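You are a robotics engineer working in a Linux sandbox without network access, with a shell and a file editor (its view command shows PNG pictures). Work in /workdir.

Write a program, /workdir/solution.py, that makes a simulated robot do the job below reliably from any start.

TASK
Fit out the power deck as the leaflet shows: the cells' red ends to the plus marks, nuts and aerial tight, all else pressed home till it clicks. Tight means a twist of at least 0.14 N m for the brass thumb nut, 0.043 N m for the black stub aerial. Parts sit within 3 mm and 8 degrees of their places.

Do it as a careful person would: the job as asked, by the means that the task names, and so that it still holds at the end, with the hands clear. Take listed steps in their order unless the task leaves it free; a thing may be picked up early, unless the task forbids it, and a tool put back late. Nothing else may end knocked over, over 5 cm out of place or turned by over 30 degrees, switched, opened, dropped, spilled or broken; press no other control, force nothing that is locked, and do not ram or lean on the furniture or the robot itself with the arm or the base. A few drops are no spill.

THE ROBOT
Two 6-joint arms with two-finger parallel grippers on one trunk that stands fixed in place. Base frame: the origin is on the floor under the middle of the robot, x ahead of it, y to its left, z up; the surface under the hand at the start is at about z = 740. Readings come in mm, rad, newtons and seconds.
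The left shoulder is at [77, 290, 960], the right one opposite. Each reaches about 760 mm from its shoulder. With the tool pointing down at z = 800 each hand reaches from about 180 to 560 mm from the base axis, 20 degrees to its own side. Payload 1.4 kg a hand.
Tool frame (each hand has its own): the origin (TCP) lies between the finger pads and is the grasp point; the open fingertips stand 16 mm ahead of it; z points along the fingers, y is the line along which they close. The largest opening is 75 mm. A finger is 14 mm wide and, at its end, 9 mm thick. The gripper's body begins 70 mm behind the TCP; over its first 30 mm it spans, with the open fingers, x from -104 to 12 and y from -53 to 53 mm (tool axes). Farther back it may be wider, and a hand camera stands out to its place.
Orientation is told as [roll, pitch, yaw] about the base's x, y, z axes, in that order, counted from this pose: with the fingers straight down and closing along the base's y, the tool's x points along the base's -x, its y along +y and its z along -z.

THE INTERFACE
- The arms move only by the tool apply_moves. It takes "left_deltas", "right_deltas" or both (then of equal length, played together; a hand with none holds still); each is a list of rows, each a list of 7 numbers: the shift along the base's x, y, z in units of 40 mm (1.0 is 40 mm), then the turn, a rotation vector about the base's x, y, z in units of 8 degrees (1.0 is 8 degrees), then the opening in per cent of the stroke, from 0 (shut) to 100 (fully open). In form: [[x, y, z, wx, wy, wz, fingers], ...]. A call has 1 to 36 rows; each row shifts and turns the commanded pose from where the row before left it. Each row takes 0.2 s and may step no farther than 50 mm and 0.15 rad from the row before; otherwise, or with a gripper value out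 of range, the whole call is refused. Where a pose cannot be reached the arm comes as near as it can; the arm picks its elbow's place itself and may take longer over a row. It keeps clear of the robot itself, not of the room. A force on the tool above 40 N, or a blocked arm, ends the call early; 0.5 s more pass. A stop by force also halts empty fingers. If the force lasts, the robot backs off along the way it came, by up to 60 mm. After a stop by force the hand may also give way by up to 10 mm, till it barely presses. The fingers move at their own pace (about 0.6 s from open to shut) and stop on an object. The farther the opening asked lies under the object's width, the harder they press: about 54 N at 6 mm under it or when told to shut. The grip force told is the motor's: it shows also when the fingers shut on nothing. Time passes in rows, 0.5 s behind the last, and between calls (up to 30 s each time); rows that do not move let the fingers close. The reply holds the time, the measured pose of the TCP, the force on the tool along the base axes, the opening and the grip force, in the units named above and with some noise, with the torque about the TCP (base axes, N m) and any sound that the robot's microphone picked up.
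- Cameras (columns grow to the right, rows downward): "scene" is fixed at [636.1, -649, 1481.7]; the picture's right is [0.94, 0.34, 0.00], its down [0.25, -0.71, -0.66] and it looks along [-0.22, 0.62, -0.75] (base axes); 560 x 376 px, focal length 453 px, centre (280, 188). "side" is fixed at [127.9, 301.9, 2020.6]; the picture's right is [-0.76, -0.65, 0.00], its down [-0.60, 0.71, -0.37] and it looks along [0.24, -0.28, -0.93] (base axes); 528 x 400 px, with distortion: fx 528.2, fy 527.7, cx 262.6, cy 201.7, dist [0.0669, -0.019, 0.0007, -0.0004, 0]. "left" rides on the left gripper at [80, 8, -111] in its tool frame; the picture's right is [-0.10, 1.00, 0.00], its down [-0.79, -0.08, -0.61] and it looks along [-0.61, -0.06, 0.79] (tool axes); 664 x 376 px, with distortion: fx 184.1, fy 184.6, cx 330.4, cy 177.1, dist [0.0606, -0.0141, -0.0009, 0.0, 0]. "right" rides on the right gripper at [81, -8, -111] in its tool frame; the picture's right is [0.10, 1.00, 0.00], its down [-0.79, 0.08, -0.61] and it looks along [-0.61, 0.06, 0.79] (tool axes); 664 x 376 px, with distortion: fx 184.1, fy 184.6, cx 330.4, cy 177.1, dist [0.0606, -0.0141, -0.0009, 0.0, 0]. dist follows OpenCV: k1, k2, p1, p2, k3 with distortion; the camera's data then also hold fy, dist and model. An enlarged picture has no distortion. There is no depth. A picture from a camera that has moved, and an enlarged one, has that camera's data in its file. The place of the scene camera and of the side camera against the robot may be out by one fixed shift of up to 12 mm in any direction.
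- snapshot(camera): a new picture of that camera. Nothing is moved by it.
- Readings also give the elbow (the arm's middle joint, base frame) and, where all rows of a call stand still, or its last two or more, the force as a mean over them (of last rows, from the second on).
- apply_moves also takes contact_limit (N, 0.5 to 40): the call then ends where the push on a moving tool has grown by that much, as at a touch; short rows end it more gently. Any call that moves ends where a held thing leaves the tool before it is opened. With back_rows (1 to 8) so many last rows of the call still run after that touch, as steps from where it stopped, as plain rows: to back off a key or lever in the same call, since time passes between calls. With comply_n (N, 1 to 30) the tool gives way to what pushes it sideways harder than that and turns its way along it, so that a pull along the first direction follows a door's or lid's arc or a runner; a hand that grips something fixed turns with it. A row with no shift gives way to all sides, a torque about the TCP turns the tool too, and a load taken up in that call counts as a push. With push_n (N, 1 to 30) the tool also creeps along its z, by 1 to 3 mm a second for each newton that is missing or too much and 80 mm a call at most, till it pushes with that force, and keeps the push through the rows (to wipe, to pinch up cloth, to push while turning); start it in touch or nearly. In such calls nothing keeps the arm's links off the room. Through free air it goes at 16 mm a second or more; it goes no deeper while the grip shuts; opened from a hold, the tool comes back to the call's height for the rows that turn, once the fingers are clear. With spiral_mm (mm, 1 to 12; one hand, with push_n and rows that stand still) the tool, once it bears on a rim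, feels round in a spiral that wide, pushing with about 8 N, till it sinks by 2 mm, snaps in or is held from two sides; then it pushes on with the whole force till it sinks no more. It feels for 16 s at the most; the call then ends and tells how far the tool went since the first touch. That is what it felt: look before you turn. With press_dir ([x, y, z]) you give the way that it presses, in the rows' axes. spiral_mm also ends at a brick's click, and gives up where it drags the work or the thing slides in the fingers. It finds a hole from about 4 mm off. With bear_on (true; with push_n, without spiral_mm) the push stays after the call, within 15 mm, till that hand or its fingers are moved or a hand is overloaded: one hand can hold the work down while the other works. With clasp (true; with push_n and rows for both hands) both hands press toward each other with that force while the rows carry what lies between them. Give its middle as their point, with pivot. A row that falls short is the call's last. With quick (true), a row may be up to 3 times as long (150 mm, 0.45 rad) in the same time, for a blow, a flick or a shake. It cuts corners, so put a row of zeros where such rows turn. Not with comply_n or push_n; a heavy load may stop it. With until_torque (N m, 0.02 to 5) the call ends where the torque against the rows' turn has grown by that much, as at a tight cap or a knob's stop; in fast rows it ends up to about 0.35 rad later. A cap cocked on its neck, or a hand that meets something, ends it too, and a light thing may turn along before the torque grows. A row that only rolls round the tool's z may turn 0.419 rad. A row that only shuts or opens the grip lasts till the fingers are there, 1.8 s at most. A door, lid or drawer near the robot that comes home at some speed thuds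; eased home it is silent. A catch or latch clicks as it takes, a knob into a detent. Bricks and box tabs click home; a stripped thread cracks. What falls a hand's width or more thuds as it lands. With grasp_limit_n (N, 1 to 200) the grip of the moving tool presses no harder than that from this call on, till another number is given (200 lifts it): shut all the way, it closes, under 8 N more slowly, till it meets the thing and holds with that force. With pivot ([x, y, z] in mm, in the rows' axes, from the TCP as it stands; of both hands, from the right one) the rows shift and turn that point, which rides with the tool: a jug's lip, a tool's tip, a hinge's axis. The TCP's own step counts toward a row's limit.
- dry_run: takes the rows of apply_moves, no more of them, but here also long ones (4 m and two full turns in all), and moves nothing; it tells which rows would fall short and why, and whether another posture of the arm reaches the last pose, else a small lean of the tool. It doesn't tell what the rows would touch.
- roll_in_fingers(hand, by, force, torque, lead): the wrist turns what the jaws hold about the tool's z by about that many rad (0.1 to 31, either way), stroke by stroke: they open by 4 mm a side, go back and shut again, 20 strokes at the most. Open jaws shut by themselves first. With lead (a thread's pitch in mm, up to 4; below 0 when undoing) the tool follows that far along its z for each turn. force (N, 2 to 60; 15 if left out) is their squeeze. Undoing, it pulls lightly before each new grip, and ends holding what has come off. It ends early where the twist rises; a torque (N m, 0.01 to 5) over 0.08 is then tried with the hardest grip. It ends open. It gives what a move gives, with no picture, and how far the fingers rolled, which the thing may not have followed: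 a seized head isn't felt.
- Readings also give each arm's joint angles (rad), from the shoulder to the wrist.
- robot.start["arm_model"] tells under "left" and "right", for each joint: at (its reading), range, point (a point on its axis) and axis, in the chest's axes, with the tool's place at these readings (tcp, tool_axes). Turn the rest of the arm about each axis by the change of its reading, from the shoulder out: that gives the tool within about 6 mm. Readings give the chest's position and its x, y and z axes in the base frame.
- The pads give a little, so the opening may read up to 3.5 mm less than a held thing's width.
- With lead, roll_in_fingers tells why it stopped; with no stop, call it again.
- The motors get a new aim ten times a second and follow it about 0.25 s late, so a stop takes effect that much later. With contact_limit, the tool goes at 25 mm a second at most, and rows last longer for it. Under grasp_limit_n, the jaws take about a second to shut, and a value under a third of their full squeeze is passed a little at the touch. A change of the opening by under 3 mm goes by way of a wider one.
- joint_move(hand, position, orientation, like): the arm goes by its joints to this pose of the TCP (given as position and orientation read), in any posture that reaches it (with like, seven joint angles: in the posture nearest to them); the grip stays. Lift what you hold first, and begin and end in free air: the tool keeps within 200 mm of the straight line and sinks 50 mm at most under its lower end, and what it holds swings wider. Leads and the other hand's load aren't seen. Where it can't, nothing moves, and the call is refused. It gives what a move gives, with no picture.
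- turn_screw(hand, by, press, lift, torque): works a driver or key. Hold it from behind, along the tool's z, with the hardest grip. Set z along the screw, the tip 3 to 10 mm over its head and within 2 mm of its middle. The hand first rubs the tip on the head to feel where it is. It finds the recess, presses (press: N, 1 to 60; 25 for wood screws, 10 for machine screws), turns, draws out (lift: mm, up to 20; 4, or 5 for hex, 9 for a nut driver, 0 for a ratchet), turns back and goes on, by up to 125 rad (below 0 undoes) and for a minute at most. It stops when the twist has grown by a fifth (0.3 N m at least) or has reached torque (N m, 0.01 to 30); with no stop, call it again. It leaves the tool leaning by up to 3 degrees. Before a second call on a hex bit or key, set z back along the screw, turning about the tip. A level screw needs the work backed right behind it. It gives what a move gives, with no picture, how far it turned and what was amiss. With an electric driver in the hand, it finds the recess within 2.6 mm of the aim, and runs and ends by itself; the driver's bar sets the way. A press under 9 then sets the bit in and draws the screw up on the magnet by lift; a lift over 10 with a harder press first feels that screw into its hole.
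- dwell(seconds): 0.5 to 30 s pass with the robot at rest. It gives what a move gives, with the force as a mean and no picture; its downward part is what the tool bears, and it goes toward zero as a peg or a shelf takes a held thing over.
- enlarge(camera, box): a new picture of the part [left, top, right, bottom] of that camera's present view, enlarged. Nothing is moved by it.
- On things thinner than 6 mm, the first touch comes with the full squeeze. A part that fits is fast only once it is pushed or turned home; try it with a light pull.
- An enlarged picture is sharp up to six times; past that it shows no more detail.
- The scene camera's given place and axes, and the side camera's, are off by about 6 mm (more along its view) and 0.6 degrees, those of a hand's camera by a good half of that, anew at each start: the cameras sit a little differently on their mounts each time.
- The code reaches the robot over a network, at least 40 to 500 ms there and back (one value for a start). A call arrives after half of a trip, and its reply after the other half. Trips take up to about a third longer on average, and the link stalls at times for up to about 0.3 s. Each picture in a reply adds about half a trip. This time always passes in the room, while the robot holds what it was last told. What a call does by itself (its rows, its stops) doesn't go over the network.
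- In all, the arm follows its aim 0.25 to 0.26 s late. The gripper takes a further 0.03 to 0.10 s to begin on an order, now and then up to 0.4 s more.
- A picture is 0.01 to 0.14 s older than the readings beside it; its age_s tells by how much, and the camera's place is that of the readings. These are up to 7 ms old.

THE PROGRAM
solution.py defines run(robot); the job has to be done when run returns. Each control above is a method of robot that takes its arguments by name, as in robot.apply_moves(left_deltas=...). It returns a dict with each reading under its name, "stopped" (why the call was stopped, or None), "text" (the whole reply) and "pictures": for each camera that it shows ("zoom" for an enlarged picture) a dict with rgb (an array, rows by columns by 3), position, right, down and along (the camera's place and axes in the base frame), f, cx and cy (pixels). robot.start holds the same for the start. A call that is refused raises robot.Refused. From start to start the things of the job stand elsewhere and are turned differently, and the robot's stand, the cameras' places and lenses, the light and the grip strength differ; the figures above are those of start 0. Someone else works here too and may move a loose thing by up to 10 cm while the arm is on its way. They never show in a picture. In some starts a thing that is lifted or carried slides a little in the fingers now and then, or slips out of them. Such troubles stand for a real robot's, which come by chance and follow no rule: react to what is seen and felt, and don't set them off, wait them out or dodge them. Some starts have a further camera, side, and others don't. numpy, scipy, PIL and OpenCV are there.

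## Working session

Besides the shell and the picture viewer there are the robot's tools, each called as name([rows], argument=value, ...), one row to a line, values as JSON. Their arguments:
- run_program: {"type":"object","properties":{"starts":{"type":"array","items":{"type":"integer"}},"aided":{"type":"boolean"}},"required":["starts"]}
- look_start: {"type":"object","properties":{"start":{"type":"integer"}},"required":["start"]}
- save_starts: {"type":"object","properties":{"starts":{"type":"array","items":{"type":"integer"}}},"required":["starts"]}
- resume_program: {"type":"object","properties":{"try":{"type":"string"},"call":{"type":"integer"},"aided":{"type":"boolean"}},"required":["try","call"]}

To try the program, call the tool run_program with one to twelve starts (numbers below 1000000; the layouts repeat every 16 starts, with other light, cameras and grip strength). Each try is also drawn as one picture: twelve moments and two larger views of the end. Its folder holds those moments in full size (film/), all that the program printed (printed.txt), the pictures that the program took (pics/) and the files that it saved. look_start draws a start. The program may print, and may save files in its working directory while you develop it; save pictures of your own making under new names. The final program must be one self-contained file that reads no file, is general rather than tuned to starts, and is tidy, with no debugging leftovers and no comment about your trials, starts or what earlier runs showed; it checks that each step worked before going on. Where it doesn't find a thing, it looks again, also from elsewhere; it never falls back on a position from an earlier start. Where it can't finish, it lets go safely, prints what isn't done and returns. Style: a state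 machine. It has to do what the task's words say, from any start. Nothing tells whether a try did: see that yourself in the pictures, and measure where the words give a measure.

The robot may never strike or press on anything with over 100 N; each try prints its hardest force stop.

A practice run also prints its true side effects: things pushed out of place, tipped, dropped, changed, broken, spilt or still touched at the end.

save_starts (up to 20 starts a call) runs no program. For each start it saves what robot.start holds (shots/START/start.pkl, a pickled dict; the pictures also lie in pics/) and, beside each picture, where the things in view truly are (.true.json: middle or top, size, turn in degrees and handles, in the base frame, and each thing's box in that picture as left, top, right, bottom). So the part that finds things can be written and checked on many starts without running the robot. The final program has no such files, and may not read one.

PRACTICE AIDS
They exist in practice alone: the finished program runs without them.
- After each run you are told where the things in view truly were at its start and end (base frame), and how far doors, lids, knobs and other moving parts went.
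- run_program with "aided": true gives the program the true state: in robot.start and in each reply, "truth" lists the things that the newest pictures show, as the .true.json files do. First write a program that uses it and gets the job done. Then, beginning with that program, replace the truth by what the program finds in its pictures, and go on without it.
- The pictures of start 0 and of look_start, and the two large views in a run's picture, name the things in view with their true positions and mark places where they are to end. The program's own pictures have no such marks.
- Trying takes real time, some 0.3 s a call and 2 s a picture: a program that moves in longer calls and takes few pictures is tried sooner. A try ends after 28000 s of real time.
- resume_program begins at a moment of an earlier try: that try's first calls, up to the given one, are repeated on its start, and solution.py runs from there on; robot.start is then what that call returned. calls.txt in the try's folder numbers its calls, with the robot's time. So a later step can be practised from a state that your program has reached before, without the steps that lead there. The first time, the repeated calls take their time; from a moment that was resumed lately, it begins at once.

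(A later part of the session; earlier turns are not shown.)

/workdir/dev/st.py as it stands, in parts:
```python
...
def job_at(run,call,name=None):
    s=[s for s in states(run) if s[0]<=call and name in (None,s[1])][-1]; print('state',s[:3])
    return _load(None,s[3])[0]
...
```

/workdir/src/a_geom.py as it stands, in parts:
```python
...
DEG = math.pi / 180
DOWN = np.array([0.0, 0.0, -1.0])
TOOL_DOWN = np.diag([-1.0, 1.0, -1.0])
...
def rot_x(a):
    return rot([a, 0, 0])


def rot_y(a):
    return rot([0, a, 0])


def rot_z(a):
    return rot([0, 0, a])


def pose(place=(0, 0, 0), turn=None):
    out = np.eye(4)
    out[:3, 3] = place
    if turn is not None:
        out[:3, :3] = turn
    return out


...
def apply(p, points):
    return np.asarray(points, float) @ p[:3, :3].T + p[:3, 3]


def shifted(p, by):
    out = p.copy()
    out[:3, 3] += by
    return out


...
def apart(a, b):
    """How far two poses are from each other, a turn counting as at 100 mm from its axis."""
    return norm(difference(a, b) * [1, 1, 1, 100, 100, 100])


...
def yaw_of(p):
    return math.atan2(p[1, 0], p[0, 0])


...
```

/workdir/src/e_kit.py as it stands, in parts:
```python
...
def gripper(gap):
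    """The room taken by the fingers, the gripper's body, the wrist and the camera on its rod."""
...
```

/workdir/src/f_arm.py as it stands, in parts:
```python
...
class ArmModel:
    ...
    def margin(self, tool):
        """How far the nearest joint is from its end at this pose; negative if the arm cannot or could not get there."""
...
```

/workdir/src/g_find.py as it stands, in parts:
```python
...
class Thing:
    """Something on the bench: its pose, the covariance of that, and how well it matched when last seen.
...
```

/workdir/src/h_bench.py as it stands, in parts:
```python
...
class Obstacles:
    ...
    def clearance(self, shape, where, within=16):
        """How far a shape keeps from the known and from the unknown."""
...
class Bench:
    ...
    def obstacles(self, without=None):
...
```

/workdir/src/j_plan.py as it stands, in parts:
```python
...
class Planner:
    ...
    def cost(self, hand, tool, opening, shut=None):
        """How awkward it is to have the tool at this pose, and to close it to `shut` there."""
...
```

```bash
cd /workdir && export OPENBLAS_NUM_THREADS=1 && cat > /tmp/b.py <<'E'
exec(open('/workdir/dev/st.py').read())
import time
for run,call in (('024_start364',855),('024_start345',941),('024_start358',897)):
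    job=job_at(run,call,'push_home'); part=job.part; move=job.move
    planner=job.planner(Thing(part.kind,move.goal),-1.0)
    out=[]; t=time.time()
    for hand in job.able_hands:
     for bx in (-9,-11):
      top=apply(move.goal,[bx,0,15])
      for yaw in np.arange(24)*math.pi/12:
        for tilt,lean in ((0,0),(-.2,0),(.2,0),(0,.2),(0,-.2)):
            tool=pose(top,rot_z(yaw_of(move.goal)+yaw)@rot_y(tilt)@rot_x(lean)@TOOL_DOWN)@pose([0,0,-16])
            a=planner.cost(hand,shifted(tool,2*DOWN),0); b=min(5,planner.cost(hand,tool,8)); c=30*(1+tool[2,2])+apart(tool,hand.tool)/300
            if a<9: out.append((float(round(a+b+c,1)),hand.side,bx,round(yaw/DEG),tilt,lean,float(round(planner.obstacles.clearance(gripper(0),tool)[0],1)),float(round(hand.model.margin(tool),2))))
    print(time.time()-t)
    for bx in (-9,-11): print([o for o in sorted(out) if o[2]==bx][:6])
E
python3 /tmp/b.py
```

```text
state (855, 'push_home', 'receiver')
0.8914775848388672
[(7.6, 'left', -9, 285, 0, 0.2, 1.2000000476837158, 0.4), (7.9, 'left', -9, 270, 0, 0.2, 1.7999999523162842, 0.09), (8.7, 'left', -9, 135, 0, -0.2, 0.4000000059604645, 0.34), (8.8, 'left', -9, 120, 0, -0.2, 0.20000000298023224, 0.56), (8.8, 'left', -9, 135, 0, 0, -0.20000000298023224, 0.35), (9.3, 'left', -9, 60, 0, -0.2, 0.20000000298023224, 0.85)]
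[(5.3, 'left', -11, 285, 0, 0.2, 3.0999999046325684, 0.4), (5.7, 'left', -11, 270, 0, 0.2, 3.799999952316284, 0.09), (7.0, 'left', -11, 300, 0, 0.2, 1.399999976158142, 0.56), (8.0, 'left', -11, 135, 0, -0.2, 0.10000000149011612, 0.34), (8.9, 'left', -11, 135, 0, 0, -0.6000000238418579, 0.36), (9.9, 'left', -11, 45, 0, -0.2, -0.4000000059604645, 0.92)]
state (941, 'push_home', 'receiver')
1.455704927444458
[(0.4, 'right', -9, 180, 0, 0, 3.5, 0.91), (0.8, 'right', -9, 195, 0, 0, 3.0, 0.9), (0.9, 'right', -9, 180, 0.2, 0, 3.8, 0.75), (1.0, 'right', -9, 195, 0.2, 0, 3.3, 0.83), (1.1, 'right', -9, 180, 0, -0.2, 3.5, 0.92), (1.1, 'right', -9, 180, 0, 0.2, 3.5, 0.66)]
[(0.3, 'right', -11, 180, 0, 0, 5.3, 0.91), (0.3, 'right', -11, 195, 0, 0, 4.6, 0.91), (0.7, 'right', -11, 210, 0, 0, 2.9000000953674316, 0.66), (0.9, 'right', -11, 180, 0, -0.2, 5.3, 0.93), (0.9, 'right', -11, 180, 0, 0.2, 5.3, 0.66), (0.9, 'right', -11, 180, 0.2, 0, 5.8, 0.74)]
state (897, 'push_home', 'receiver')
1.3588752746582031
[(0.6, 'right', -9, 180, 0, 0, 3.5, 0.89), (1.0, 'right', -9, 195, 0, 0, 3.0, 0.85), (1.1, 'right', -9, 180, 0.2, 0, 3.8, 0.86), (1.2, 'right', -9, 180, 0, -0.2, 3.5, 0.73), (1.2, 'right', -9, 180, 0, 0.2, 3.5, 0.82), (1.3, 'right', -9, 195, 0.2, 0, 3.3, 0.93)]
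[(0.5, 'right', -11, 180, 0, 0, 5.3, 0.9), (0.5, 'right', -11, 195, 0, 0, 4.6, 0.86), (1.0, 'right', -11, 210, 0, 0, 2.9000000953674316, 0.79), (1.1, 'right', -11, 165, 0, -0.2, 4.900000095367432, 0.81), (1.1, 'right', -11, 180, 0, -0.2, 5.300000190734863, 0.74), (1.1, 'right', -11, 180, 0, 0.2, 5.3, 0.82)]
```

```bash
cd /workdir; ls; ls src dev; wc -l src/*; cat src/k_job.py
```

```text
__pycache__
dev
mont.py
old
pics
runs
shots
solution.py
src
start0
t1.py
dev:
ba.py
base.py
bias.py
c.py
cal.py
data.py
det.py
e1.py
e2.py
e3.py
e4.py
e5.py
e6.py
e7.py
e8.py
e9.py
ed.py
end.py
fake.py
fit_fingers.py
fit_parts.py
fit_tips.py
fv.py
gaps.py
hb.py
held.py
hf.py
hg.py
hr.py
kin_data.pkl
kin_err.py
kin_fit.py
kin_test.py
lag.py
lag2.py
lag3.py
lay.py
layouts.json
log.py
m_deck.py
m_parts.py
mk.sh
mos.py
ob.py
ob2.py
ob3.py
ob4.py
obs018.pkl
par_aerial.json
par_board.json
par_cell.json
par_charger.json
par_clamp.json
par_deck.json
par_driver.json
par_finger.json
par_fuse.json
par_link.json
par_nut.json
par_receiver.json
par_relay.json
pl.py
plan.py
plot.py
po.py
prof.py
pv.py
rp.py
sb.py
sheet.py
show.sh
st.py
stiff.py
sum.py
sv.py
t.py
t1.py
t2.py
t3.py
t_dry.py
tr.py
v.py
var.py
views_aerial.pkl
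views_board.pkl
views_cell.pkl
views_charger.pkl
views_clamp.pkl
views_deck.pkl
views_deck2.pkl
views_driver.pkl
views_fuse.pkl
views_link.pkl
views_nut.pkl
views_receiver.pkl
views_relay.pkl
wrap.py
x_run.py

src:
a_geom.py
b_kin.py
c_shapes.py
d_vision.py
e_kit.py
f_arm.py
g_find.py
h_bench.py
i_move.py
j_plan.py
k_job.py
   135 src/a_geom.py
    75 src/b_kin.py
   151 src/c_shapes.py
   343 src/d_vision.py
   255 src/e_kit.py
   343 src/f_arm.py
   196 src/g_find.py
   164 src/h_bench.py
    97 src/i_move.py
   361 src/j_plan.py
   785 src/k_job.py
  2905 total


# ---------------------------------------------------------------------------
# The job, as a state machine: each state is a method that returns the next
# ---------------------------------------------------------------------------

TIME_LIMIT = 6000
MOST_TRIES, MOST_SEARCHES, MOST_REPLANS, MOST_REVIEWS, MOST_TROUBLES = 20, 6, 5, 25, 60
PIVOT_GRIP, STROKE_GRIP = 2.5, 30


class Progress:
    """How far the work on one part has come, and what has been tried.

    Once the part is on its seat, `rise` is how much too high it shows and `felt_rise` how much too high it feels.
    """

    def __init__(self, seats, clicks):
        self.kind, self.seats, self.clicks_before = seats[0].kind, seats, clicks
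        self.mishaps, self.puts, self.misses, self.probe = [], [], [], np.zeros(2)
        self.tries = self.searches = self.misgrips = self.pushes = 0
        self.slant = self.rise = 0.0
        self.placed = self.tight = self.stood_pull = self.in_review = self.seen_twice = False
        self.felt_rise = None


def next_probe(misses, sight):
    """The likeliest place for a part's guides, given where they were not. Pictures are least sure along their sight."""
    grid = np.moveaxis(np.mgrid[-12:13, -12:13] / 4, 0, -1)
    along, across = grid @ unit(sight[:2]), grid @ unit([-sight[1], sight[0]])
    belief = np.exp(-np.hypot(along, across / 0.65))
    for miss in misses:
        belief *= 1 - 0.9 * np.exp(-((grid - miss) ** 2).sum(2) ** 2)
    return grid[np.unravel_index(ndimage.gaussian_filter(belief, 2.0).argmax(), belief.shape)]


class Job:

    def __init__(self, robot):
        self.ear = Ear()
        self.hands = [Hand(robot, side, self.ear) for side in ('left', 'right')]
        self.postures = [(kind, kind.usual) for kind in (*KINDS, STAND)]
        self.bench = self.part = self.thing = self.move = self.focus = self.sought = self.failure = None
        self.troubles, self.reviews, self.suspects = 0, 0, []

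    # ----- what several states need -----

    @property
    def able_hands(self):
        return [hand for hand in self.hands if hand.deck_sightings > 2]

    @property
    def empty_seats(self):
        return [seat for seat in SEATS if not self.bench or seat not in self.bench.fitted]

    @property
    def clicked(self):
        """Whether the present part has clicked, with no pop since."""
        return self.ear.last_click > self.part.clicks_before

    @property
    def clicks_owed(self):
        """How many of the fitted parts have popped loose, by the count of clicks and pops."""
        return sum(seat.kind.clicks for seat in self.bench.fitted) - self.ear.clicks + self.ear.pops

    def planner(self, thing, least_room):
        return Planner(self.bench, self.able_hands, thing, self.part.seats, self.part.mishaps, self.part.puts, least_room)

    def seat_at(self, where, slack=1):
        """The empty seat that a part at this pose sits in, and its goal there; or None."""
        kind = self.part.kind
        for seat, symmetry in itertools.product(self.part.seats, kind.symmetries):
            offset = difference(self.bench.goal(seat) @ symmetry, where) / slack
            if norm(offset[:2]) < 2 and offset[2] < kind.entry and norm(offset[3:]) < 9 * DEG:
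                return seat, self.bench.goal(seat) @ symmetry
        return None

    def travel(self, hand, target):
        """Bring a hand to a pose by a safe way, once the other is out of the way."""
        for other in self.hands:
            if other is not hand and norm(other.tool[:3, 3] - other.home[:3, 3]) > 40:
                other.swing(*route(other, self.bench.obstacles(), other.home))
        try:
            hand.swing(*route(hand, self.bench.obstacles(), target))
        except Trouble:
            hand.model.barred += [] if hand.held else [target]
            raise

    def look_at(self, point, slant=0.0):
        """Observe the bench round a point with the hand that sees it best, if there is a place to look from."""
        obstacles = self.bench.obstacles()
        options = [(*viewpoint(hand, obstacles, point, slant), hand) for hand in self.able_hands]
        _, tool, hand = min(options, key=lambda option: option[0] + 60 * (norm(option[2].tool - option[2].home) < 40))
        if tool is not None:
            hand.opening = 12
            self.travel(hand, tool)
            self.bench.observe(hand, point, [(kind, posture) for kind, posture in self.postures if self.bench.loose_count(kind)])

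    def widen_search(self, kind):
        """From now on look for parts of this kind however they may lie."""
        self.postures += [(kind, posture) for posture in kind.postures if (kind, posture) not in self.postures]

    def spot_deck(self, hand):
        """Search what a hand's camera shows for the deck; its pose, or None."""
        picture, rough = hand.look(apply(hand.tool, [-45, 0, 220]), 950), []
        cues = Cues(picture, 3, 10, picture.covered(hand.blockers()))
        for pixel in np.mgrid[30:picture.size[0]:60, 30:picture.size[1]:60].reshape(2, -1).T:
            place = ground(picture, hand.camera, pixel)
            if place[0] > 200 and min(norm((place - other.kinematics.foot)[:2]) for other in self.hands) < 540:
                rough.append(DECK.usual.match(cues, hand.camera, pixel))
        for score, where in sorted(rough, key=lambda match: -match[0])[:2]:
            if score:
                picture = hand.look(where[:3, 3], 500)
                guesses = [inv(hand.camera) @ where @ pose(turn=rot_z(flip)) for flip in (0, math.pi)]
                fits = [locate(picture, DECK.shape, guess, np.linalg.inv(spread(guess, 15, [3, 3, 5])), hand.blockers())
                        for guess in guesses]
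                worse, fit = sorted(fits, key=lambda fit: fit.score)
                log('deck', hand.side, worse.score, fit.score, fit.count)  # dev
                if fit.score > max(0.62, worse.score + 0.08) and fit.count > 300:
                    deck = level(hand.camera @ fit.pose, DECK_Z)
                    hand.model.learn(hand.q, hand.sense, deck, fit.pose, fit.doubt(0.25, 0.08))
                    return deck
        return None

    def measure_held(self, doubt, toward=(0, 0, 0), guesses=()):
        """Measure the held part between the fingers, near one of some guesses, and the hand against the deck."""
        hand, load = self.move.hand, self.move.hand.held
        view = self.bench.view(hand, apply(hand.tool, load.middle) + toward, 75 + 1.2 * load.kind.radius, deck_hides=False)
        tool, kind = hand.tool, load.kind

        def match_at(where, doubt, turn):
            lever = motion_at((tool @ where)[:3, 3] - apply(tool, [0, 0, 10]))
            covariance = np.linalg.inv(spread(tool, [doubt, 0.4, doubt], [1, turn, 1]))
            return Match(view, Thing(kind, tool @ where, lever @ covariance @ lever.T), search=True)

        def matches():
            if kind in FUSES:
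                # A fuse's top face fits at any slant, so its slants are tried one by one and weighed by the edges they explain.
                yield max((match_at(guess, doubt, 2) for guess in guesses or [load.pose]), key=lambda match: match.fit.support)
                slants = [load.pose @ turned_about(kind.middle, rot_y(slant * DEG)) for slant in range(-30, 31, 6)]
                yield max((match_at(slant, 6, 2) for slant in slants), key=lambda match: match.fit.support)
                return
            if kind.radius < 22 or not kind.fold:
                # A small part's pitch hardly shows, so it counts as unchanged unless another pitch fits far better.
                steady = match_at(load.pose, doubt, 0.03)
                pitched = match_at(load.pose, doubt, 3 * doubt) if steady.fit.score < 0.89 else steady
                yield pitched if pitched.fit.score > steady.fit.score + 0.11 else steady
            else:
                yield match_at(load.pose, doubt, 3 * doubt)
            yield match_at(load.pose, 6, 18 if kind.fold else 7)

        for match in matches():
            log('held', match.agreement, match.fit.score, difference(load.pose, inv(tool) @ match.thing.pose) / [1, 1, 1, DEG, DEG, DEG], hand.gap, load.gauged)  # dev
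            if match.agreement > 0.4 and load.may_lie_at(inv(tool) @ match.thing.pose):
                load.update(inv(tool) @ match.thing.pose, hand.model.mount)
                break

    def has_slid(self):
        slid = untwist(self.move.hand.held.pose @ self.move.grasp.held)
        return norm(slid[:3]) > 4 or norm(slid[3:]) > 6 * DEG

    def offset(self):
        """How far the held part is from its goal."""
        return difference(self.move.goal, self.move.hand.tool @ self.move.hand.held.pose)

    def tool_for(self, shift):
        """The tool's pose that holds the part at its goal, shifted by so much."""
        return shifted(self.move.goal, shift) @ inv(self.move.hand.held.pose)

    def gauge_at(self, height):
        """Take in that the held part touches something at this height above its goal."""
        hand = self.move.hand
        log('  gauge', self.offset()[:3] @ self.bench.deck[:3, :3], height, hand.force)  # dev
        hand.held.pose = inv(hand.tool) @ at_height(hand.tool @ hand.held.pose, hand.camera, self.move.goal[2, 3] + height)
        hand.held.gauged = True

    def comes_free(self, point):
        """Lift the held part a little. If its seat comes along, the part is caught in it and goes back down."""
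        hand, kind = self.move.hand, self.part.kind
        touch, pops = hand.tool, self.ear.pops
        hand.line(shifted(touch, [0, 0, min(6.5, kind.entry)]))
        raised = self.bench.raised(hand, point)
        log('  pull', raised, hand.force, hand.lag[:3], self.ear.pops - pops)  # dev
        if raised > 2.2 or (kind.thread and self.ear.pops > pops):
            hand.line(touch)
            return False
        return True

    def let_go(self, thing, extra=0.0):
        """Take the load off, open the fingers till they are free, and lift them clear of a thing."""
        hand = self.move.hand
        hand.line(hand.tool)
        width, hand.held = hand.held.width if hand.held else hand.gap, None
        hand.grip(width + 2 * RELEASE_PLAY + extra)
        for _ in range(3):
            if hand.squeeze > 1.5 and hand.gap > hand.opening - 1:
                log('  wedged', hand.gap, hand.opening, hand.squeeze)  # dev
                hand.grip(hand.gap + 4)
        top = apply(thing.pose, thing.kind.shape.corners)[:, 2].max()
        closing = hand.tool[:3, 1]
        up = closing * (closing @ DOWN) - DOWN
        hand.shift(up / up[2] * max(15, top + 10 - apply(hand.tool, [0, 0, 16])[2]), pace=8)

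    # ----- states that get to know the bench -----

    def find_deck(self):
        for azimuth in (None, 0.6, 0.0, -0.6, 1.0):
            for hand in sorted(self.hands, key=lambda hand: abs(hand.tool[1, 3])):
                if azimuth is not None:
                    facing = pose(hand.kinematics.foot, rot_z(-azimuth * np.sign(hand.kinematics.foot[1])))
                    hand.swing(facing @ pose([290, 0, 990], TOOL_DOWN))
                deck = self.spot_deck(hand)
                if deck is not None:
                    self.bench = Bench(deck)
                    return self.calibrate
                if azimuth is not None:
                    hand.swing(hand.home)
        return self.give_up('the deck was not found')

    def calibrate(self):
        """Let each arm learn its errors from pictures of its own fingers and of the deck."""
        bench = self.bench
        for hand in (hand for hand in self.hands if hand.deck_sightings < 8):
            for opening in (46, 26):
                hand.grip(opening)
                hand.sight(hand.look(apply(hand.tool, [0, 0, 10]), 80), fingertips(hand.gap), np.eye(4), on_tool=True)
            poses = calibration_poses(hand, bench)
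            for _ in range(14):
                poses = [tool for tool in poses if hand.model.margin(tool) > 0.1]
                if not poses or hand.deck_sightings >= 8:
                    break
                gains = [information_gain(hand, bench.deck, tool) - 0.002 * norm((tool - hand.tool)[:3, 3]) for tool in poses]
                self.travel(hand, poses.pop(int(np.argmax(gains))))
                picture = hand.look(bench.deck[:3, 3], 340)
                if hand.sight(picture, bench.assembly, bench.deck, hand.blockers()):
                    hand.balance = hand.balance * white_balance(picture, DECK.shape, inv(hand.camera) @ bench.deck) ** 0.6
            log('errors', hand.side, len(poses), hand.balance, hand.model.errors / np.where(hand.model.SPREAD > 1, 1, DEG))  # dev
        if not self.able_hands:
            return self.give_up('the cameras could not be set by the deck')
        self.focus, self.sought = bench.deck[:3, 3], {kind: bench.loose_count(kind) for kind in KINDS}
        return self.survey

    def survey(self):
        """Look over the bench, outward from the focus, till what is sought is found."""
        bench = self.bench
        missing = [kind for kind in self.sought if sum(t.quality > SURE for t in bench.loose(kind)) < self.sought[kind]]
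        if not missing or self.failure:
            return self.choose
        for thing in (t for kind in missing for t in bench.loose(kind) if t.quality <= SURE and not t.examined):
            thing.examined = True
            self.look_at(thing.middle)
            return self.survey
        distance = np.linalg.norm(bench.places - bench.deck[:3, 3], axis=2)
        reach = np.min([np.linalg.norm((bench.places - hand.kinematics.foot)[..., :2], axis=2) for hand in self.hands], 0)
< truncated lines 392-638 >
...'align', miss / [1, 1, 1, DEG, DEG, DEG], self.part.probe)  # dev
            if norm(miss[:2]) < 1.0 and abs(miss[2]) < 3 and norm(miss[3:]) < min(2 * DEG, 0.6 / kind.radius):
                break
            hand.settle(self.tool_for(above), within=0.8)
        return self.insert

    def insert(self):
        """Lower the part into its guides."""
        hand, kind, pops = self.move.hand, self.part.kind, self.ear.pops
        if kind.thread:
            hand.grip(0, squeeze=kind.thread.starting_grip)
        hand.advance(self.tool_for([*self.part.probe, -2]), step=2.5)
        if kind.thread:
            hand.bear(4.5)
        else:
            for force, below in ((8, math.inf), (16, (kind.entry - 1) * kind.clicks)):
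                if kind.caught < self.offset()[2] < below and not self.clicked:
                    hand.press(force)
        log('  at', self.offset()[:3] @ self.bench.deck[:3, :3], self.offset()[3:] @ self.bench.deck[:3, :3] / DEG, 'F', hand.force, 'lag', hand.lag[:3])  # dev
        if self.offset()[2] > kind.caught and not (self.ear.pops > pops if kind.thread else self.clicked):
            return self.feel
        self.part.placed = True
        hand.shift(-0.7 * hand.lag[:3] * [1, 1, 0])
        return self.start_thread if kind.thread else self.press

    def feel(self):
        """The part seems to have landed on the rim of its guides: note where, lift it, and choose where to try next."""
        move, hand, part, kind = self.move, self.move.hand, self.part, self.part.kind
        self.measure_held(1, 5 * DOWN)
        if abs(self.offset()[2] - kind.entry) < 2 and not hand.held.gauged:
            self.gauge_at(kind.entry)
        part.misses.append(self.offset()[:2])
        touch = hand.tool
        if not self.comes_free(move.goal[:3, 3]):
            part.placed = True
            return self.start_thread if kind.thread else self.press
        if self.offset()[2] < kind.entry + 2.5:
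            hand.shift([0, 0, kind.entry + 5 - self.offset()[2]])
        if len(part.misses) > 7:
            part.tries += 2
            part.mishaps.append((hand, touch))
            hand.held.replans = MOST_REPLANS
            return self.replan
        part.probe = next_probe(part.misses, move.goal[:3, 3] - hand.camera[:3, 3])
        hand.settle(self.tool_for([*part.probe, kind.entry + 5]), within=0.8)
        return self.align

    def press(self):
        """Push the part home, still holding it."""
        hand = self.move.hand
        if self.part.kind.clicks and (not self.clicked or self.offset()[2] > 3):
            hand.press(20)
        if hand.force[2] < 5:
            hand.bear(7)
        log('  pressed', self.clicked, self.offset()[2], hand.force)  # dev
        return self.release

    def release(self):
        self.let_go(Thing(self.part.kind, self.move.goal), 2 * bool(self.part.kind.thread))
        return self.inspect

    def inspect(self):
        """Look at the part on its seat, and go on by what shows."""
        bench, move, part, kind = self.bench, self.move, self.part, self.part.kind
        view = bench.view(move.hand, apply(move.goal, kind.middle), 75 + 1.2 * kind.radius, deck_hides=False)
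        covariance = np.linalg.inv(spread(np.eye(4), [0.5, 0.5, 2], 2))
        match = max((Match(view, Thing(kind, shifted(move.goal, [0, 0, rise]), covariance),
                           [(bench.assembly, inv(view.camera) @ bench.deck, -0.3)], search=True)
                     for rise in (0, 4)), key=lambda match: match.agreement)
        offset = difference(move.goal, match.thing.pose)
        log('  result', kind.name, match.agreement, offset[:3] @ bench.deck[:3, :3], offset[3:] / DEG, self.clicked or part.tight)  # dev
        there = match.agreement > 0.3 and norm(offset[:2]) < 2.5 and -3.5 < offset[2] < kind.entry + 3
        part.rise, tilt = offset[2] * there, norm(offset[3:5]) * there
        if kind.thread:
            home = part.tight and part.rise < (7 if move.seat.on else 3)
        elif not kind.clicks:
            home = there and part.rise < 2 and tilt < 1.5 * DEG
        elif part.felt_rise is None:
            home = self.clicked and part.rise < 1.8 and tilt < 4 * DEG and not part.misses
        else:
            home = abs(part.felt_rise) < 3.3 and (self.clicked or (there and (part.stood_pull or part.in_review)))
        if home:
            return self.seated
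        is_host = any(seat.on is move.seat for seat in bench.fitted)
        if not (there or is_host or (kind.clicks and self.clicked)):
            return self.lost
        part.pushes += 1
        if kind.thread:
            return self.screw if part.pushes < 5 else self.give_up(f'the {kind.name} would not tighten')
        if part.pushes < 3:
            return self.push_home
        if is_host or part.stood_pull:
            return self.seated
        self.thing, part.placed = match.thing, False
        bench.things.append(self.thing)
        return self.plan

    def push_home(self):
        """Press on top of the part with the shut fingers, and feel how high it then stands."""
        move, part = self.move, self.part
        planner = self.planner(Thing(part.kind, move.goal), -1.0)
        top = apply(move.goal, part.kind.button) + [0, 0, part.rise]
        tools = [pose(top, rot_z(yaw_of(move.goal) + yaw) @ rot_y(tilt) @ TOOL_DOWN) @ pose([0, 0, -16])
                 for yaw in np.arange(8) * math.pi / 4 for tilt in (0, -0.2, 0.2)]
        costs = [(planner.cost(hand, shifted(tool, 2 * DOWN), 0) + min(5, planner.cost(hand, tool, 8))
                  + 30 * (1 + tool[2, 2]) + apart(tool, hand.tool) / 300, hand, tool) for hand in self.able_hands for tool in tools]
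        cost, hand, tool = min(costs, key=lambda option: option[0])
        if cost == math.inf:
            return self.inspect
        log('  push pose', cost, planner.obstacles.clearance(gripper(0), tool)[0], tool[:3, 1])  # dev
        move.hand, hand.opening, clicks, pops = hand, 0, self.ear.clicks, self.ear.pops
        part.mishaps.append((hand, tool))
        self.travel(hand, shifted(tool, [0, 0, 12]))
        self.bench.view(hand, top, 110)
        hand.grip(0)
        hand.settle(shifted(tool, [0, 0, 4]), within=1.0)
        if hand.advance(shifted(tool, 8 * DOWN)):
            if self.ear.clicks == clicks:
                hand.press(23)
            hand.press(9)
        part.felt_rise = part.rise + hand.tool[2, 3] - tool[2, 3]
        log('  pushed', self.clicked, part.felt_rise, hand.force)  # dev
        hand.line(shifted(hand.tool, [0, 0, 14]))
        hand.grip(next((gap for gap in (34, 20, 8) if planner.obstacles.clearance(gripper(gap), hand.tool)[0] > 2), 0))
        if self.ear.pops > pops:
            part.in_review = part.stood_pull = False
        return self.inspect

    def turning(self, hand, tool):
        """Poses of the tool round the seat's axis, counterclockwise, as far to both sides as the hand has room to go."""
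        obstacles, shape = self.bench.obstacles(), gripper(round(self.part.kind.thread.width + 7))
        sides = []
        for sign in (-1, 1):
            tools = (turned_about(self.move.goal[:3, 3], rot_z(sign * 0.14 * k)) @ tool for k in range(sign > 0, 24))
            sides.append(list(itertools.takewhile(
                lambda other: hand.model.margin(other) > 0.08 and obstacles.clearance(shape, shifted(other, 2 * DOWN))[0] > 0.3, tools)))
        return sides[0][::-1] + sides[1]

    def start_thread(self):
        """Give the part its first turn while bearing on it, so that it stays on its stud."""
        hand = self.move.hand
        start = shifted(hand.tool, [*-self.offset()[:2], -1.5])
        tools = self.turning(hand, start)
        here = min(range(len(tools)), key=lambda k: apart(tools[k], start), default=0)
        log('  span', len(tools), here)  # dev
        hand.follow([hand.joints(tool) for tool in tools[here::-1]])
        log('  first', self.offset()[:3], hand.force, hand.torque)  # dev
        return self.release

    def screw(self):
        """Run the part down its thread, stroke by stroke, till it resists."""
        move, kind = self.move, self.part.kind
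        grips = [pose(move.goal[:3, 3] + [0, 0, kind.thread.height + 16], rot_z(yaw) @ TOOL_DOWN) for yaw in (0, 0.8, -0.8)]
        tools, hand = max(((self.turning(hand, grip), hand) for hand in self.able_hands for grip in grips),
                          key=lambda option: min(len(option[0]), 22) + 3 * (option[1] is move.hand))
        if len(tools) < 4:
            return self.give_up(f'there is no room to turn the {kind.name}')
        move.hand, hand.opening = hand, kind.thread.width + 7
        first = min(range(len(tools)), key=lambda k: abs(k - len(tools) / 2))
        self.travel(hand, shifted(tools[first], [0, 0, max(14, kind.top - kind.thread.height + 12)]))
        self.bench.view(hand, move.goal[:3, 3], 110)
        hand.settle(tools[first], within=1.0)
        twists = []
        for stroke in range(math.ceil(55 / (0.14 * len(tools)))):
            if not self.wind_back(tools[1 if stroke else first:], STROKE_GRIP):
                break
            hand.follow([hand.joints(shifted(tool, 2 * DOWN)) for tool in tools[-2::-1]])
            twists.append(hand.twist)
            idle = min(np.median(twists), 0.08)
            log('  stroke', stroke, len(tools), 'twist %.3f' % hand.twist, 'T', hand.torque, 'F', hand.force, hand.lag[:3], hand.gap)  # dev
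            rolled_off = hand.gap < kind.thread.width - 4 or norm(hand.lag[:2]) > 4
            if rolled_off or hand.torque[2] > 0.14 or hand.twist > idle + 0.1:
                self.part.tight = self.tighten(tools, idle)
                if self.part.tight:
                    break
        return self.release

    def wind_back(self, tools, squeeze):
        """Open the fingers, turn them back and grip anew. Tells whether the part is between them."""
        hand, width = self.move.hand, self.part.kind.thread.width
        hand.grip(width + 7)
        hand.follow([hand.joints(tool) for tool in tools])
        hand.grip(0, squeeze=squeeze)
        return abs(hand.gap - width) < 4

    def tighten(self, tools, idle):
        """Grip the part hard and turn it on in small steps. Tells whether it took well over the twist asked for."""
        hand, thread, twists = self.move.hand, self.part.kind.thread, [0.0, 0.0]
        self.wind_back(tools[1:], thread.final_grip)
        for tool in tools[-2::-1]:
            hand.follow([hand.joints(shifted(tool, DOWN))])
            twists.append((hand.twist - idle + hand.torque[2] - 0.04) / 2)
            log('  tighten', 'twist %.3f' % hand.twist, twists[-1], 'T', hand.torque, 'F', hand.force)  # dev
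            if min(twists[-2:]) > 1.7 * thread.tight + 0.045:
                break
        return sorted(twists)[-2] > 1.15 * thread.tight + 0.04

    def seated(self):
        """Note the part as fitted. After a pop that no click has made good, its neighbours need another look."""
        bench, move, ear = self.bench, self.move, self.ear
        bench.set_fitted(move.seat, move.goal)
        if move.seat.kind in (BOARD, NUT):
            bench.measure_board(move.hand)
        if ear.popped_at is not None:
            self.suspects = sorted((seat for seat in bench.fitted if seat.kind.clicks and not (seat is move.seat and self.clicked)),
                                   key=lambda seat: norm((bench.goal(seat)[:3, 3] - ear.popped_at)[:2]))
        if self.clicks_owed <= 0 or not self.suspects or self.reviews == MOST_REVIEWS:
            self.suspects = []
            ear.pops -= self.clicks_owed
        self.part = ear.popped_at = None
        return self.review if self.suspects else self.choose

    def review(self):
        """Press a part that may have come loose once more."""
        seat = self.suspects.pop(0)
        self.reviews += 1
        self.part = Progress([seat], self.ear.clicks)
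        self.part.placed, self.part.in_review, self.part.pushes = True, True, 1
        self.move = Move(0.0, self.move.hand, goal=self.bench.deck @ self.bench.fitted[seat], seat=seat)
        self.bench.set_fitted(seat, None)
        log('review', seat.kind.name)  # dev
        return self.push_home

    # ----- states for when something has gone wrong, and the end -----

    def lost(self):
        """Search for a part that has left the hand or its seat, outward from the hand."""
        part = self.part
        part.placed = part.tight = part.in_review = part.stood_pull = False
        part.felt_rise, part.tries = None, part.tries + 1
        self.widen_search(part.kind)
        self.focus, self.sought = np.r_[self.move.hand.tool[:2, 3], TABLE_Z], {part.kind: self.bench.loose_count(part.kind)}
        self.bench.seen[:], self.move = False, None
        return self.survey

    def recover(self, trouble):
        """Get clear after a stop or a slip, and take the work up again from how things now are."""
        self.troubles += 1
        log('TROUBLE', repr(trouble))  # dev
        if self.troubles > MOST_TROUBLES:
            return self.give_up(str(trouble)) if self.troubles < MOST_TROUBLES + 5 else None
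        if self.failure and not self.bench:
            return None
        if self.part is None or self.move is None:
            return self.find_deck if self.bench is None else self.calibrate if self.sought is None else self.survey
        hand, load = self.move.hand, self.move.hand.held
        if self.part.placed:
            return self.release
        self.part.mishaps.append((hand, hand.tool))
        if not load and hand.opening < hand.gap - 1:
            hand.grip(hand.gap + 7)
        raised = lifted(hand, hand.tool, 25, 0)
        if hand.model.margin(raised) > 0:
            hand.line(raised)
        if load:
            hand.grip(0)
            load.gauged = False
            self.measure_held(4)
            return self.replan
        return self.lost if isinstance(trouble, Slip) else self.choose

    def give_up(self, why):
        """Note why the job cannot be finished; the next state lets go of what is held."""
        self.failure = self.failure or why
        hand = self.move and self.move.hand
        return self.finish if not (hand and hand.held) else self.release if self.part.placed else self.replan

    def finish(self):
        """Take the hands clear of the work."""
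        for hand in self.hands if self.bench else ():
            hand.swing(*route(hand, self.bench.obstacles(), hand.home))


def run(robot):
    job = Job(robot)
    state = job.find_deck
    while state:
        try:
            state = state()
        except (Trouble, robot.Refused, ArithmeticError, ValueError) as trouble:
            state = functools.partial(job.recover, trouble)
    if job.empty_seats:
        print(f'Stopped: {job.failure}. Not fitted:', ', '.join(seat.kind.name for seat in job.empty_seats))
    else:
        print('The power deck is fitted out.')
```

```bash
cd /workdir; sed -n 235,520p src/k_job.py
```

```text
                if hand.sight(picture, bench.assembly, bench.deck, hand.blockers()):
                    hand.balance = hand.balance * white_balance(picture, DECK.shape, inv(hand.camera) @ bench.deck) ** 0.6
            log('errors', hand.side, len(poses), hand.balance, hand.model.errors / np.where(hand.model.SPREAD > 1, 1, DEG))  # dev
        if not self.able_hands:
            return self.give_up('the cameras could not be set by the deck')
        self.focus, self.sought = bench.deck[:3, 3], {kind: bench.loose_count(kind) for kind in KINDS}
        return self.survey

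    def survey(self):
        """Look over the bench, outward from the focus, till what is sought is found."""
        bench = self.bench
        missing = [kind for kind in self.sought if sum(t.quality > SURE for t in bench.loose(kind)) < self.sought[kind]]
        if not missing or self.failure:
            return self.choose
        for thing in (t for kind in missing for t in bench.loose(kind) if t.quality <= SURE and not t.examined):
            thing.examined = True
            self.look_at(thing.middle)
            return self.survey
        distance = np.linalg.norm(bench.places - bench.deck[:3, 3], axis=2)
        reach = np.min([np.linalg.norm((bench.places - hand.kinematics.foot)[..., :2], axis=2) for hand in self.hands], 0)
        wanted = ndimage.binary_opening(~bench.seen & (distance < 500) & (reach < 680) & (bench.places[..., 0] > 180), np.ones((3, 3)))
        if not wanted.any():
            return self.choose
        worth = wanted * np.exp(-np.linalg.norm(bench.places - self.focus, axis=2) / 120)
        worth = ndimage.gaussian_filter(worth, (16, 8), mode='constant')
        best = np.unravel_index(worth.argmax(), worth.shape)
        self.look_at(bench.places[best], self.part.slant if self.part else 0.0)
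        if (bench.seen & wanted).sum() < 100:
            bench.seen[max(best[0] - 25, 0):best[0] + 26, max(best[1] - 15, 0):best[1] + 16] = True
        return self.survey

    def search(self):
        """Start a new survey for a part that is not where it was thought to be, each time from another side."""
        part = self.part
        part.searches += 1
        if part.searches > MOST_SEARCHES:
            return self.give_up(f'the {part.kind.name} was not found')
        self.widen_search(part.kind)
        self.sought, part.slant = {part.kind: 1}, (0.0, 0.6, -0.6)[(part.searches - 1) % 3]
        self.bench.seen[:] = False
        return self.survey

    # ----- states that fetch a part -----

    def choose(self):
        """Take the leaflet's next part, and have a fresh look at where it lies."""
        self.move, seats = None, self.empty_seats
        if not seats or self.failure:
            return self.finish
        if max(hand.time for hand in self.hands) > TIME_LIMIT:
            return self.give_up('the time is up')
        part = self.part = self.part or Progress([seat for seat in seats if seat.kind is seats[0].kind], self.ear.clicks)
        things = self.bench.loose(part.kind)
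        if not things:
            return self.search
        self.focus = things[0].middle
        self.look_at(self.focus, part.slant)
        things = [thing for thing in self.bench.loose(part.kind) if thing.quality > (SURE if part.searches < 2 else 0.4)]
        if not things:
            return self.search
        self.thing = min(things, key=lambda thing: norm(thing.middle - self.focus))
        self.thing.pose = self.thing.settled().pose
        return self.plan

    def plan(self):
        """Decide which hand takes the part, how, and where to."""
        part, thing = self.part, self.thing
        part.tries += 1
        if part.tries > MOST_TRIES:
            return self.give_up(f'the {part.kind.name} would not go in')
        thing.pose = shifted(thing.pose, [0, 0, max(0, TABLE_Z - thing.kind.lowest(thing.pose))])
        for least_room in (0.3, -1.5, -6):
            move = self.planner(thing, least_room).fetching()
            if move.hand:
                self.move = move
                m = self.move; log('plan', part.kind.name, m.hand.side, 'tilt', m.grasp.tilt / DEG, 'cost', m.cost, 'seat', m.seat and m.seat.pose[:3, 3], 'width', m.grasp.width, untwist(inv(m.grasp.tool))[:3], least_room, 'rank', m.rank, 'up', thing.pose[2, :3], 'rough' * m.grasp.rough)  # dev
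                return self.approach
        log('no plan', part.kind.name, untwist(self.thing.pose))  # dev
        part.tries += 2
        return self.look_again

    def look_again(self):
        """Have a look at the part from another side, and allow for any way in which it may lie."""
        part = self.part
        part.slant, part.seen_twice = 0.6 if part.slant <= 0 else -0.6, True
        self.widen_search(part.kind)
        return self.choose

    def approach(self):
        """Bring the open fingers near the part and measure it from there."""
        bench, move, hand, thing = self.bench, self.move, self.move.hand, self.thing
        hand.opening = move.grasp.opening
        planned = move.start @ move.grasp.tool
        self.travel(hand, planned @ STANDOFF)
        view = bench.view(hand, thing.middle, 70 + 2 * thing.kind.radius)
        others = [other.blocker(view.camera) for other in bench.screens(thing, view.camera[:3, 3])]
        match = Match(view, Thing(thing.kind, move.start), others, search=True)
        log('close', match.agreement, match.fit.score, difference(move.start, match.thing.pose) / [1, 1, 1, DEG, DEG, DEG], 'lowest', thing.kind.lowest(match.thing.pose) - TABLE_Z)  # dev
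        rivals = [Match(view, other, others, search=True) for other in thing.lookalikes() if match.agreement < 0.75]
        rival = max(rivals, key=lambda rival: rival.agreement, default=match)
        if rivals: log('  rivals', [round(r.agreement, 2) for r in rivals])  # dev
        if rival.agreement > max(0.5, match.agreement + 0.1):
            thing.pose, thing.runners_up = rival.thing.settled().pose, []
            return self.plan
        if match.agreement < 0.35:
            self.part.mishaps.append((hand, planned))
            bench.doubted.append(thing)
            thing.quality *= 0.7
        if match.agreement < (0.35 if self.part.seen_twice else 0.6):
            return self.look_again
        thing.pose = move.start = match.thing.settled().pose
        thing.runners_up = []
        if self.seat_at(thing.pose) and self.part.pushes < 3:
            move.seat, move.goal = self.seat_at(thing.pose)
            self.part.placed = True
            bench.things.remove(thing)
            return self.inspect
        target, obstacles = thing.pose @ move.grasp.tool, bench.obstacles(without=thing)
        room, planned_room = (obstacles.clearance(gripper(hand.opening), tool)[0] for tool in (target, planned))
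        reachable = all(hand.model.margin(shifted(target, [0, 0, rise])) > 0 for rise in (0, 30))
        return self.pick if reachable and room > min(0, planned_room) - 1.5 else self.plan

    def pick(self):
        """Close the fingers on the part and lift it."""
        move, hand, grasp, part = self.move, self.move.hand, self.move.grasp, self.part
        target = move.start @ grasp.tool
        foot = part.kind.lowest(move.start)
        spare = apply(target, gripper(grasp.opening).corners)[:, 2].min() - foot
        by_touch = spare < 3 and foot < TABLE_Z + 5
        hand.settle(target @ pose([0, 0, -14]), within=0.8)
        met = hand.advance(shifted(target, [0, 0, 2 * by_touch]), target[:3, 2], 4)
        if by_touch and not met:
            met = hand.advance(shifted(target, [0, 0, -spare - 3]))
        if met:
            hand.line(shifted(hand.tool, [0, 0, 0.5]))
        miss = apply(inv(target), hand.tool[:3, 3])
        if miss[2] > -4:
            hand.grip(0)
        log('pick', 'miss', miss, 'touch', by_touch, met, 'gap', hand.gap, hand.force)  # dev
        if not grasp.fits(hand.gap, strictly=move.seat is not None and part.misgrips < 2):
            part.mishaps.append((hand, target))
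            part.misgrips += 1
            hand.grip(grasp.opening)
            hand.line(target @ STANDOFF)
            return self.look_again
        hand.held = Load(part.kind, shifted(inv(grasp.held), -miss * [1, 0, not met]), grasp.width)
        if grasp.rough:
            hand.held.width, hand.held.replans = hand.gap + 1, MOST_REPLANS
        self.bench.things.remove(self.thing)
        part.pushes, part.misgrips, part.felt_rise = 0, 0, None
        part.stood_pull = part.in_review = part.seen_twice = False
        if self.seat_at(move.start, 2) and not self.comes_free(move.start[:3, 3]):
            move.seat, move.goal = self.seat_at(move.start, 2)
            part.placed = part.stood_pull = True
            return self.press
        hand.shift([0, 0, 25])
        return self.carry

    def carry(self):
        move, hand, part = self.move, self.move.hand, self.part
        if move.stroke:
            return self.pivot
        if move.seat is None:
            self.travel(hand, self.tool_for([0, 0, 18]))
            return self.put_down
        part.misses, part.probe, part.clicks_before = [], np.zeros(2), self.ear.clicks
        self.travel(hand, self.tool_for(self.bench.beside(move.seat) + [0, 0, part.kind.entry + 14]))
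        return self.gauge if part.kind.thread else self.align

    def replan(self):
        """Decide anew what to do with the part in the hand, as it now lies between the fingers."""
        hand, load, part = self.move.hand, self.move.hand.held, self.part
        planner = self.planner(Thing(load.kind, hand.tool @ load.pose), -1.8)
        pick = Move(0.0, hand, Grasp(inv(load.pose), inv(load.pose), load.width, round(load.width + 7), load.tilt, 0.0))
        part.tries += 0.5
        load.replans += 1
        move = Move(math.inf)
        if load.replans <= MOST_REPLANS and part.tries < MOST_TRIES and not self.failure:
            move = planner.direct([pick])
            move.cost -= 3
            move = planner.staged([pick], 0, move)
        move = move if move.hand else planner.riddance(pick)
        if not move.hand:
            return self.set_down
        log('replan', 'tilt', move.grasp.tilt / DEG, 'cost', move.cost, move.seat and move.seat.pose[:3, 3], bool(move.stroke))  # dev
        self.move = move
        return self.carry

    def pivot(self):
        """Stand a fuse up between the fingers: hold it lightly and push its blades against a wall."""
        hand, load, stroke = self.move.hand, self.move.hand.held, self.move.stroke
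        out, along = stroke.wall[:3, :2].T
        self.travel(hand, shifted(stroke.tools[0], 5 * out + [0, 0, 12]))
        self.measure_held(2)
        if self.has_slid():
            return self.replan
        before = inv(load.pose)
        stroke = Stroke(stroke.wall, stroke.lean, before)
        log('pivot', 'wall', apply(inv(self.bench.deck), stroke.wall[:3, 3]), 'lean', stroke.lean / DEG, 'slant', slant_of(before) / DEG, 'by', stroke.angle / DEG, 'hinge', hinge(before), apply(load.pose, hinge(before)))  # dev
        hand.settle(shifted(stroke.tools[0], 2 * out), within=0.8)
        hand.grip(0, squeeze=PIVOT_GRIP)
        arc = np.array([tool[:3, 3] for tool in stroke.tools])
        for _ in range(24):
            here = hand.tool[:3, 3]
            short = (here - arc[-1]) @ out
            rise = np.interp(1.2 - here @ out, -arc @ out, arc[:, 2]) - here[2]
            log('   stroke', 'short', short, 'rise', rise, 'F', hand.force @ stroke.wall[:3, :3], 'lag', hand.lag[:3] @ stroke.wall[:3, :3], hand.gap, hand.squeeze)  # dev
            if short < -0.5 or hand.lag[:3] @ out < -20:
                break
            hand.shift(-out * min(2, short + 1.5) + 0.4 * along * ((arc[0] - here) @ along) + [0, 0, 0.8 * rise])
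        done = np.interp(-here @ out, -arc @ out, np.linspace(0, stroke.angle, len(arc)))
        hand.line(shifted(hand.tool, 5 * out + [0, 0, 2]))
        hand.grip(0)
        self.measure_held(1.5, guesses=[inv(pivoted(before, done + more * DEG)) for more in range(-14, 9, 4)])
        log('   now slant', slant_of(inv(load.pose)) / DEG, 'tip', load.pose[:3, 3], 'tilt', math.acos((hand.tool @ load.pose)[2, 2]) / DEG)  # dev
        return self.replan

    def put_down(self):
        """Put the part on the table, to take it up again in a better grip."""
        hand = self.move.hand
        self.measure_held(2)
        hand.line(self.tool_for([0, 0, 6]))
        return self.set_down

    def set_down(self):
        """Lower the part till it touches something, and let it go."""
        hand = self.move.hand
        thing = Thing(hand.held.kind, hand.tool @ hand.held.pose)
        hand.advance(shifted(hand.tool, [0, 0, TABLE_Z - 5 - thing.kind.lowest(thing.pose)]))
        thing.pose = hand.tool @ hand.held.pose
        log('down', thing.kind.lowest(thing.pose) - TABLE_Z)  # dev
        self.let_go(thing, 2)
        self.bench.things.append(thing)
        self.widen_search(thing.kind)
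        self.part.puts.append(self.move.rank)
        return self.choose

    # ----- states that fit a part -----

    def gauge(self):
        """Touch down beside the stud, to learn how far the part stands out of the fingers."""
        hand, part = self.move.hand, self.part
        beside = self.bench.beside(self.move.seat)
        self.measure_held(2, 8 * DOWN)
        if self.has_slid():
            return self.replan
        hand.settle(self.tool_for(beside + [0, 0, part.kind.entry + 3]), within=1.0)
        hand.advance(self.tool_for(beside + 7 * DOWN), step=2.5)
        hand.bear(4.5)
        self.measure_held(1, 5 * DOWN)
        if hand.force[2] > 2.5 and abs(self.offset()[2]) < 5.5:
            self.gauge_at(0)
        hand.line(self.tool_for(beside + [0, 0, part.kind.entry + 5]))
        if hand.held.gauged:
            hand.settle(self.tool_for([0, 0, part.kind.entry + 5]), within=1.0)
        return self.align

    def align(self):
        """Bring the part squarely over its seat, by what the camera shows of both."""
        hand, kind = self.move.hand, self.part.kind
        above = [*self.part.probe, kind.entry + 5]
        for doubt in (2, 1, 1):
            self.measure_held(doubt, 8 * DOWN)
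            if self.has_slid() or (kind.thread and not hand.held.gauged):
                return self.replan
            miss = self.offset() - [*above, 0, 0, 0]
            log('align', miss / [1, 1, 1, DEG, DEG, DEG], self.part.probe)  # dev
            if norm(miss[:2]) < 1.0 and abs(miss[2]) < 3 and norm(miss[3:]) < min(2 * DEG, 0.6 / kind.radius):
                break
            hand.settle(self.tool_for(above), within=0.8)
        return self.insert

    def insert(self):
        """Lower the part into its guides."""
        hand, kind, pops = self.move.hand, self.part.kind, self.ear.pops
        if kind.thread:
            hand.grip(0, squeeze=kind.thread.starting_grip)
        hand.advance(self.tool_for([*self.part.probe, -2]), step=2.5)
        if kind.thread:
            hand.bear(4.5)
        else:
            for force, below in ((8, math.inf), (16, (kind.entry - 1) * kind.clicks)):
                if kind.caught < self.offset()[2] < below and not self.clicked:
                    hand.press(force)
        log('  at', self.offset()[:3] @ self.bench.deck[:3, :3], self.offset()[3:] @ self.bench.deck[:3, :3] / DEG, 'F', hand.force, 'lag', hand.lag[:3])  # dev
        if self.offset()[2] > kind.caught and not (self.ear.pops > pops if kind.thread else self.clicked):
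```

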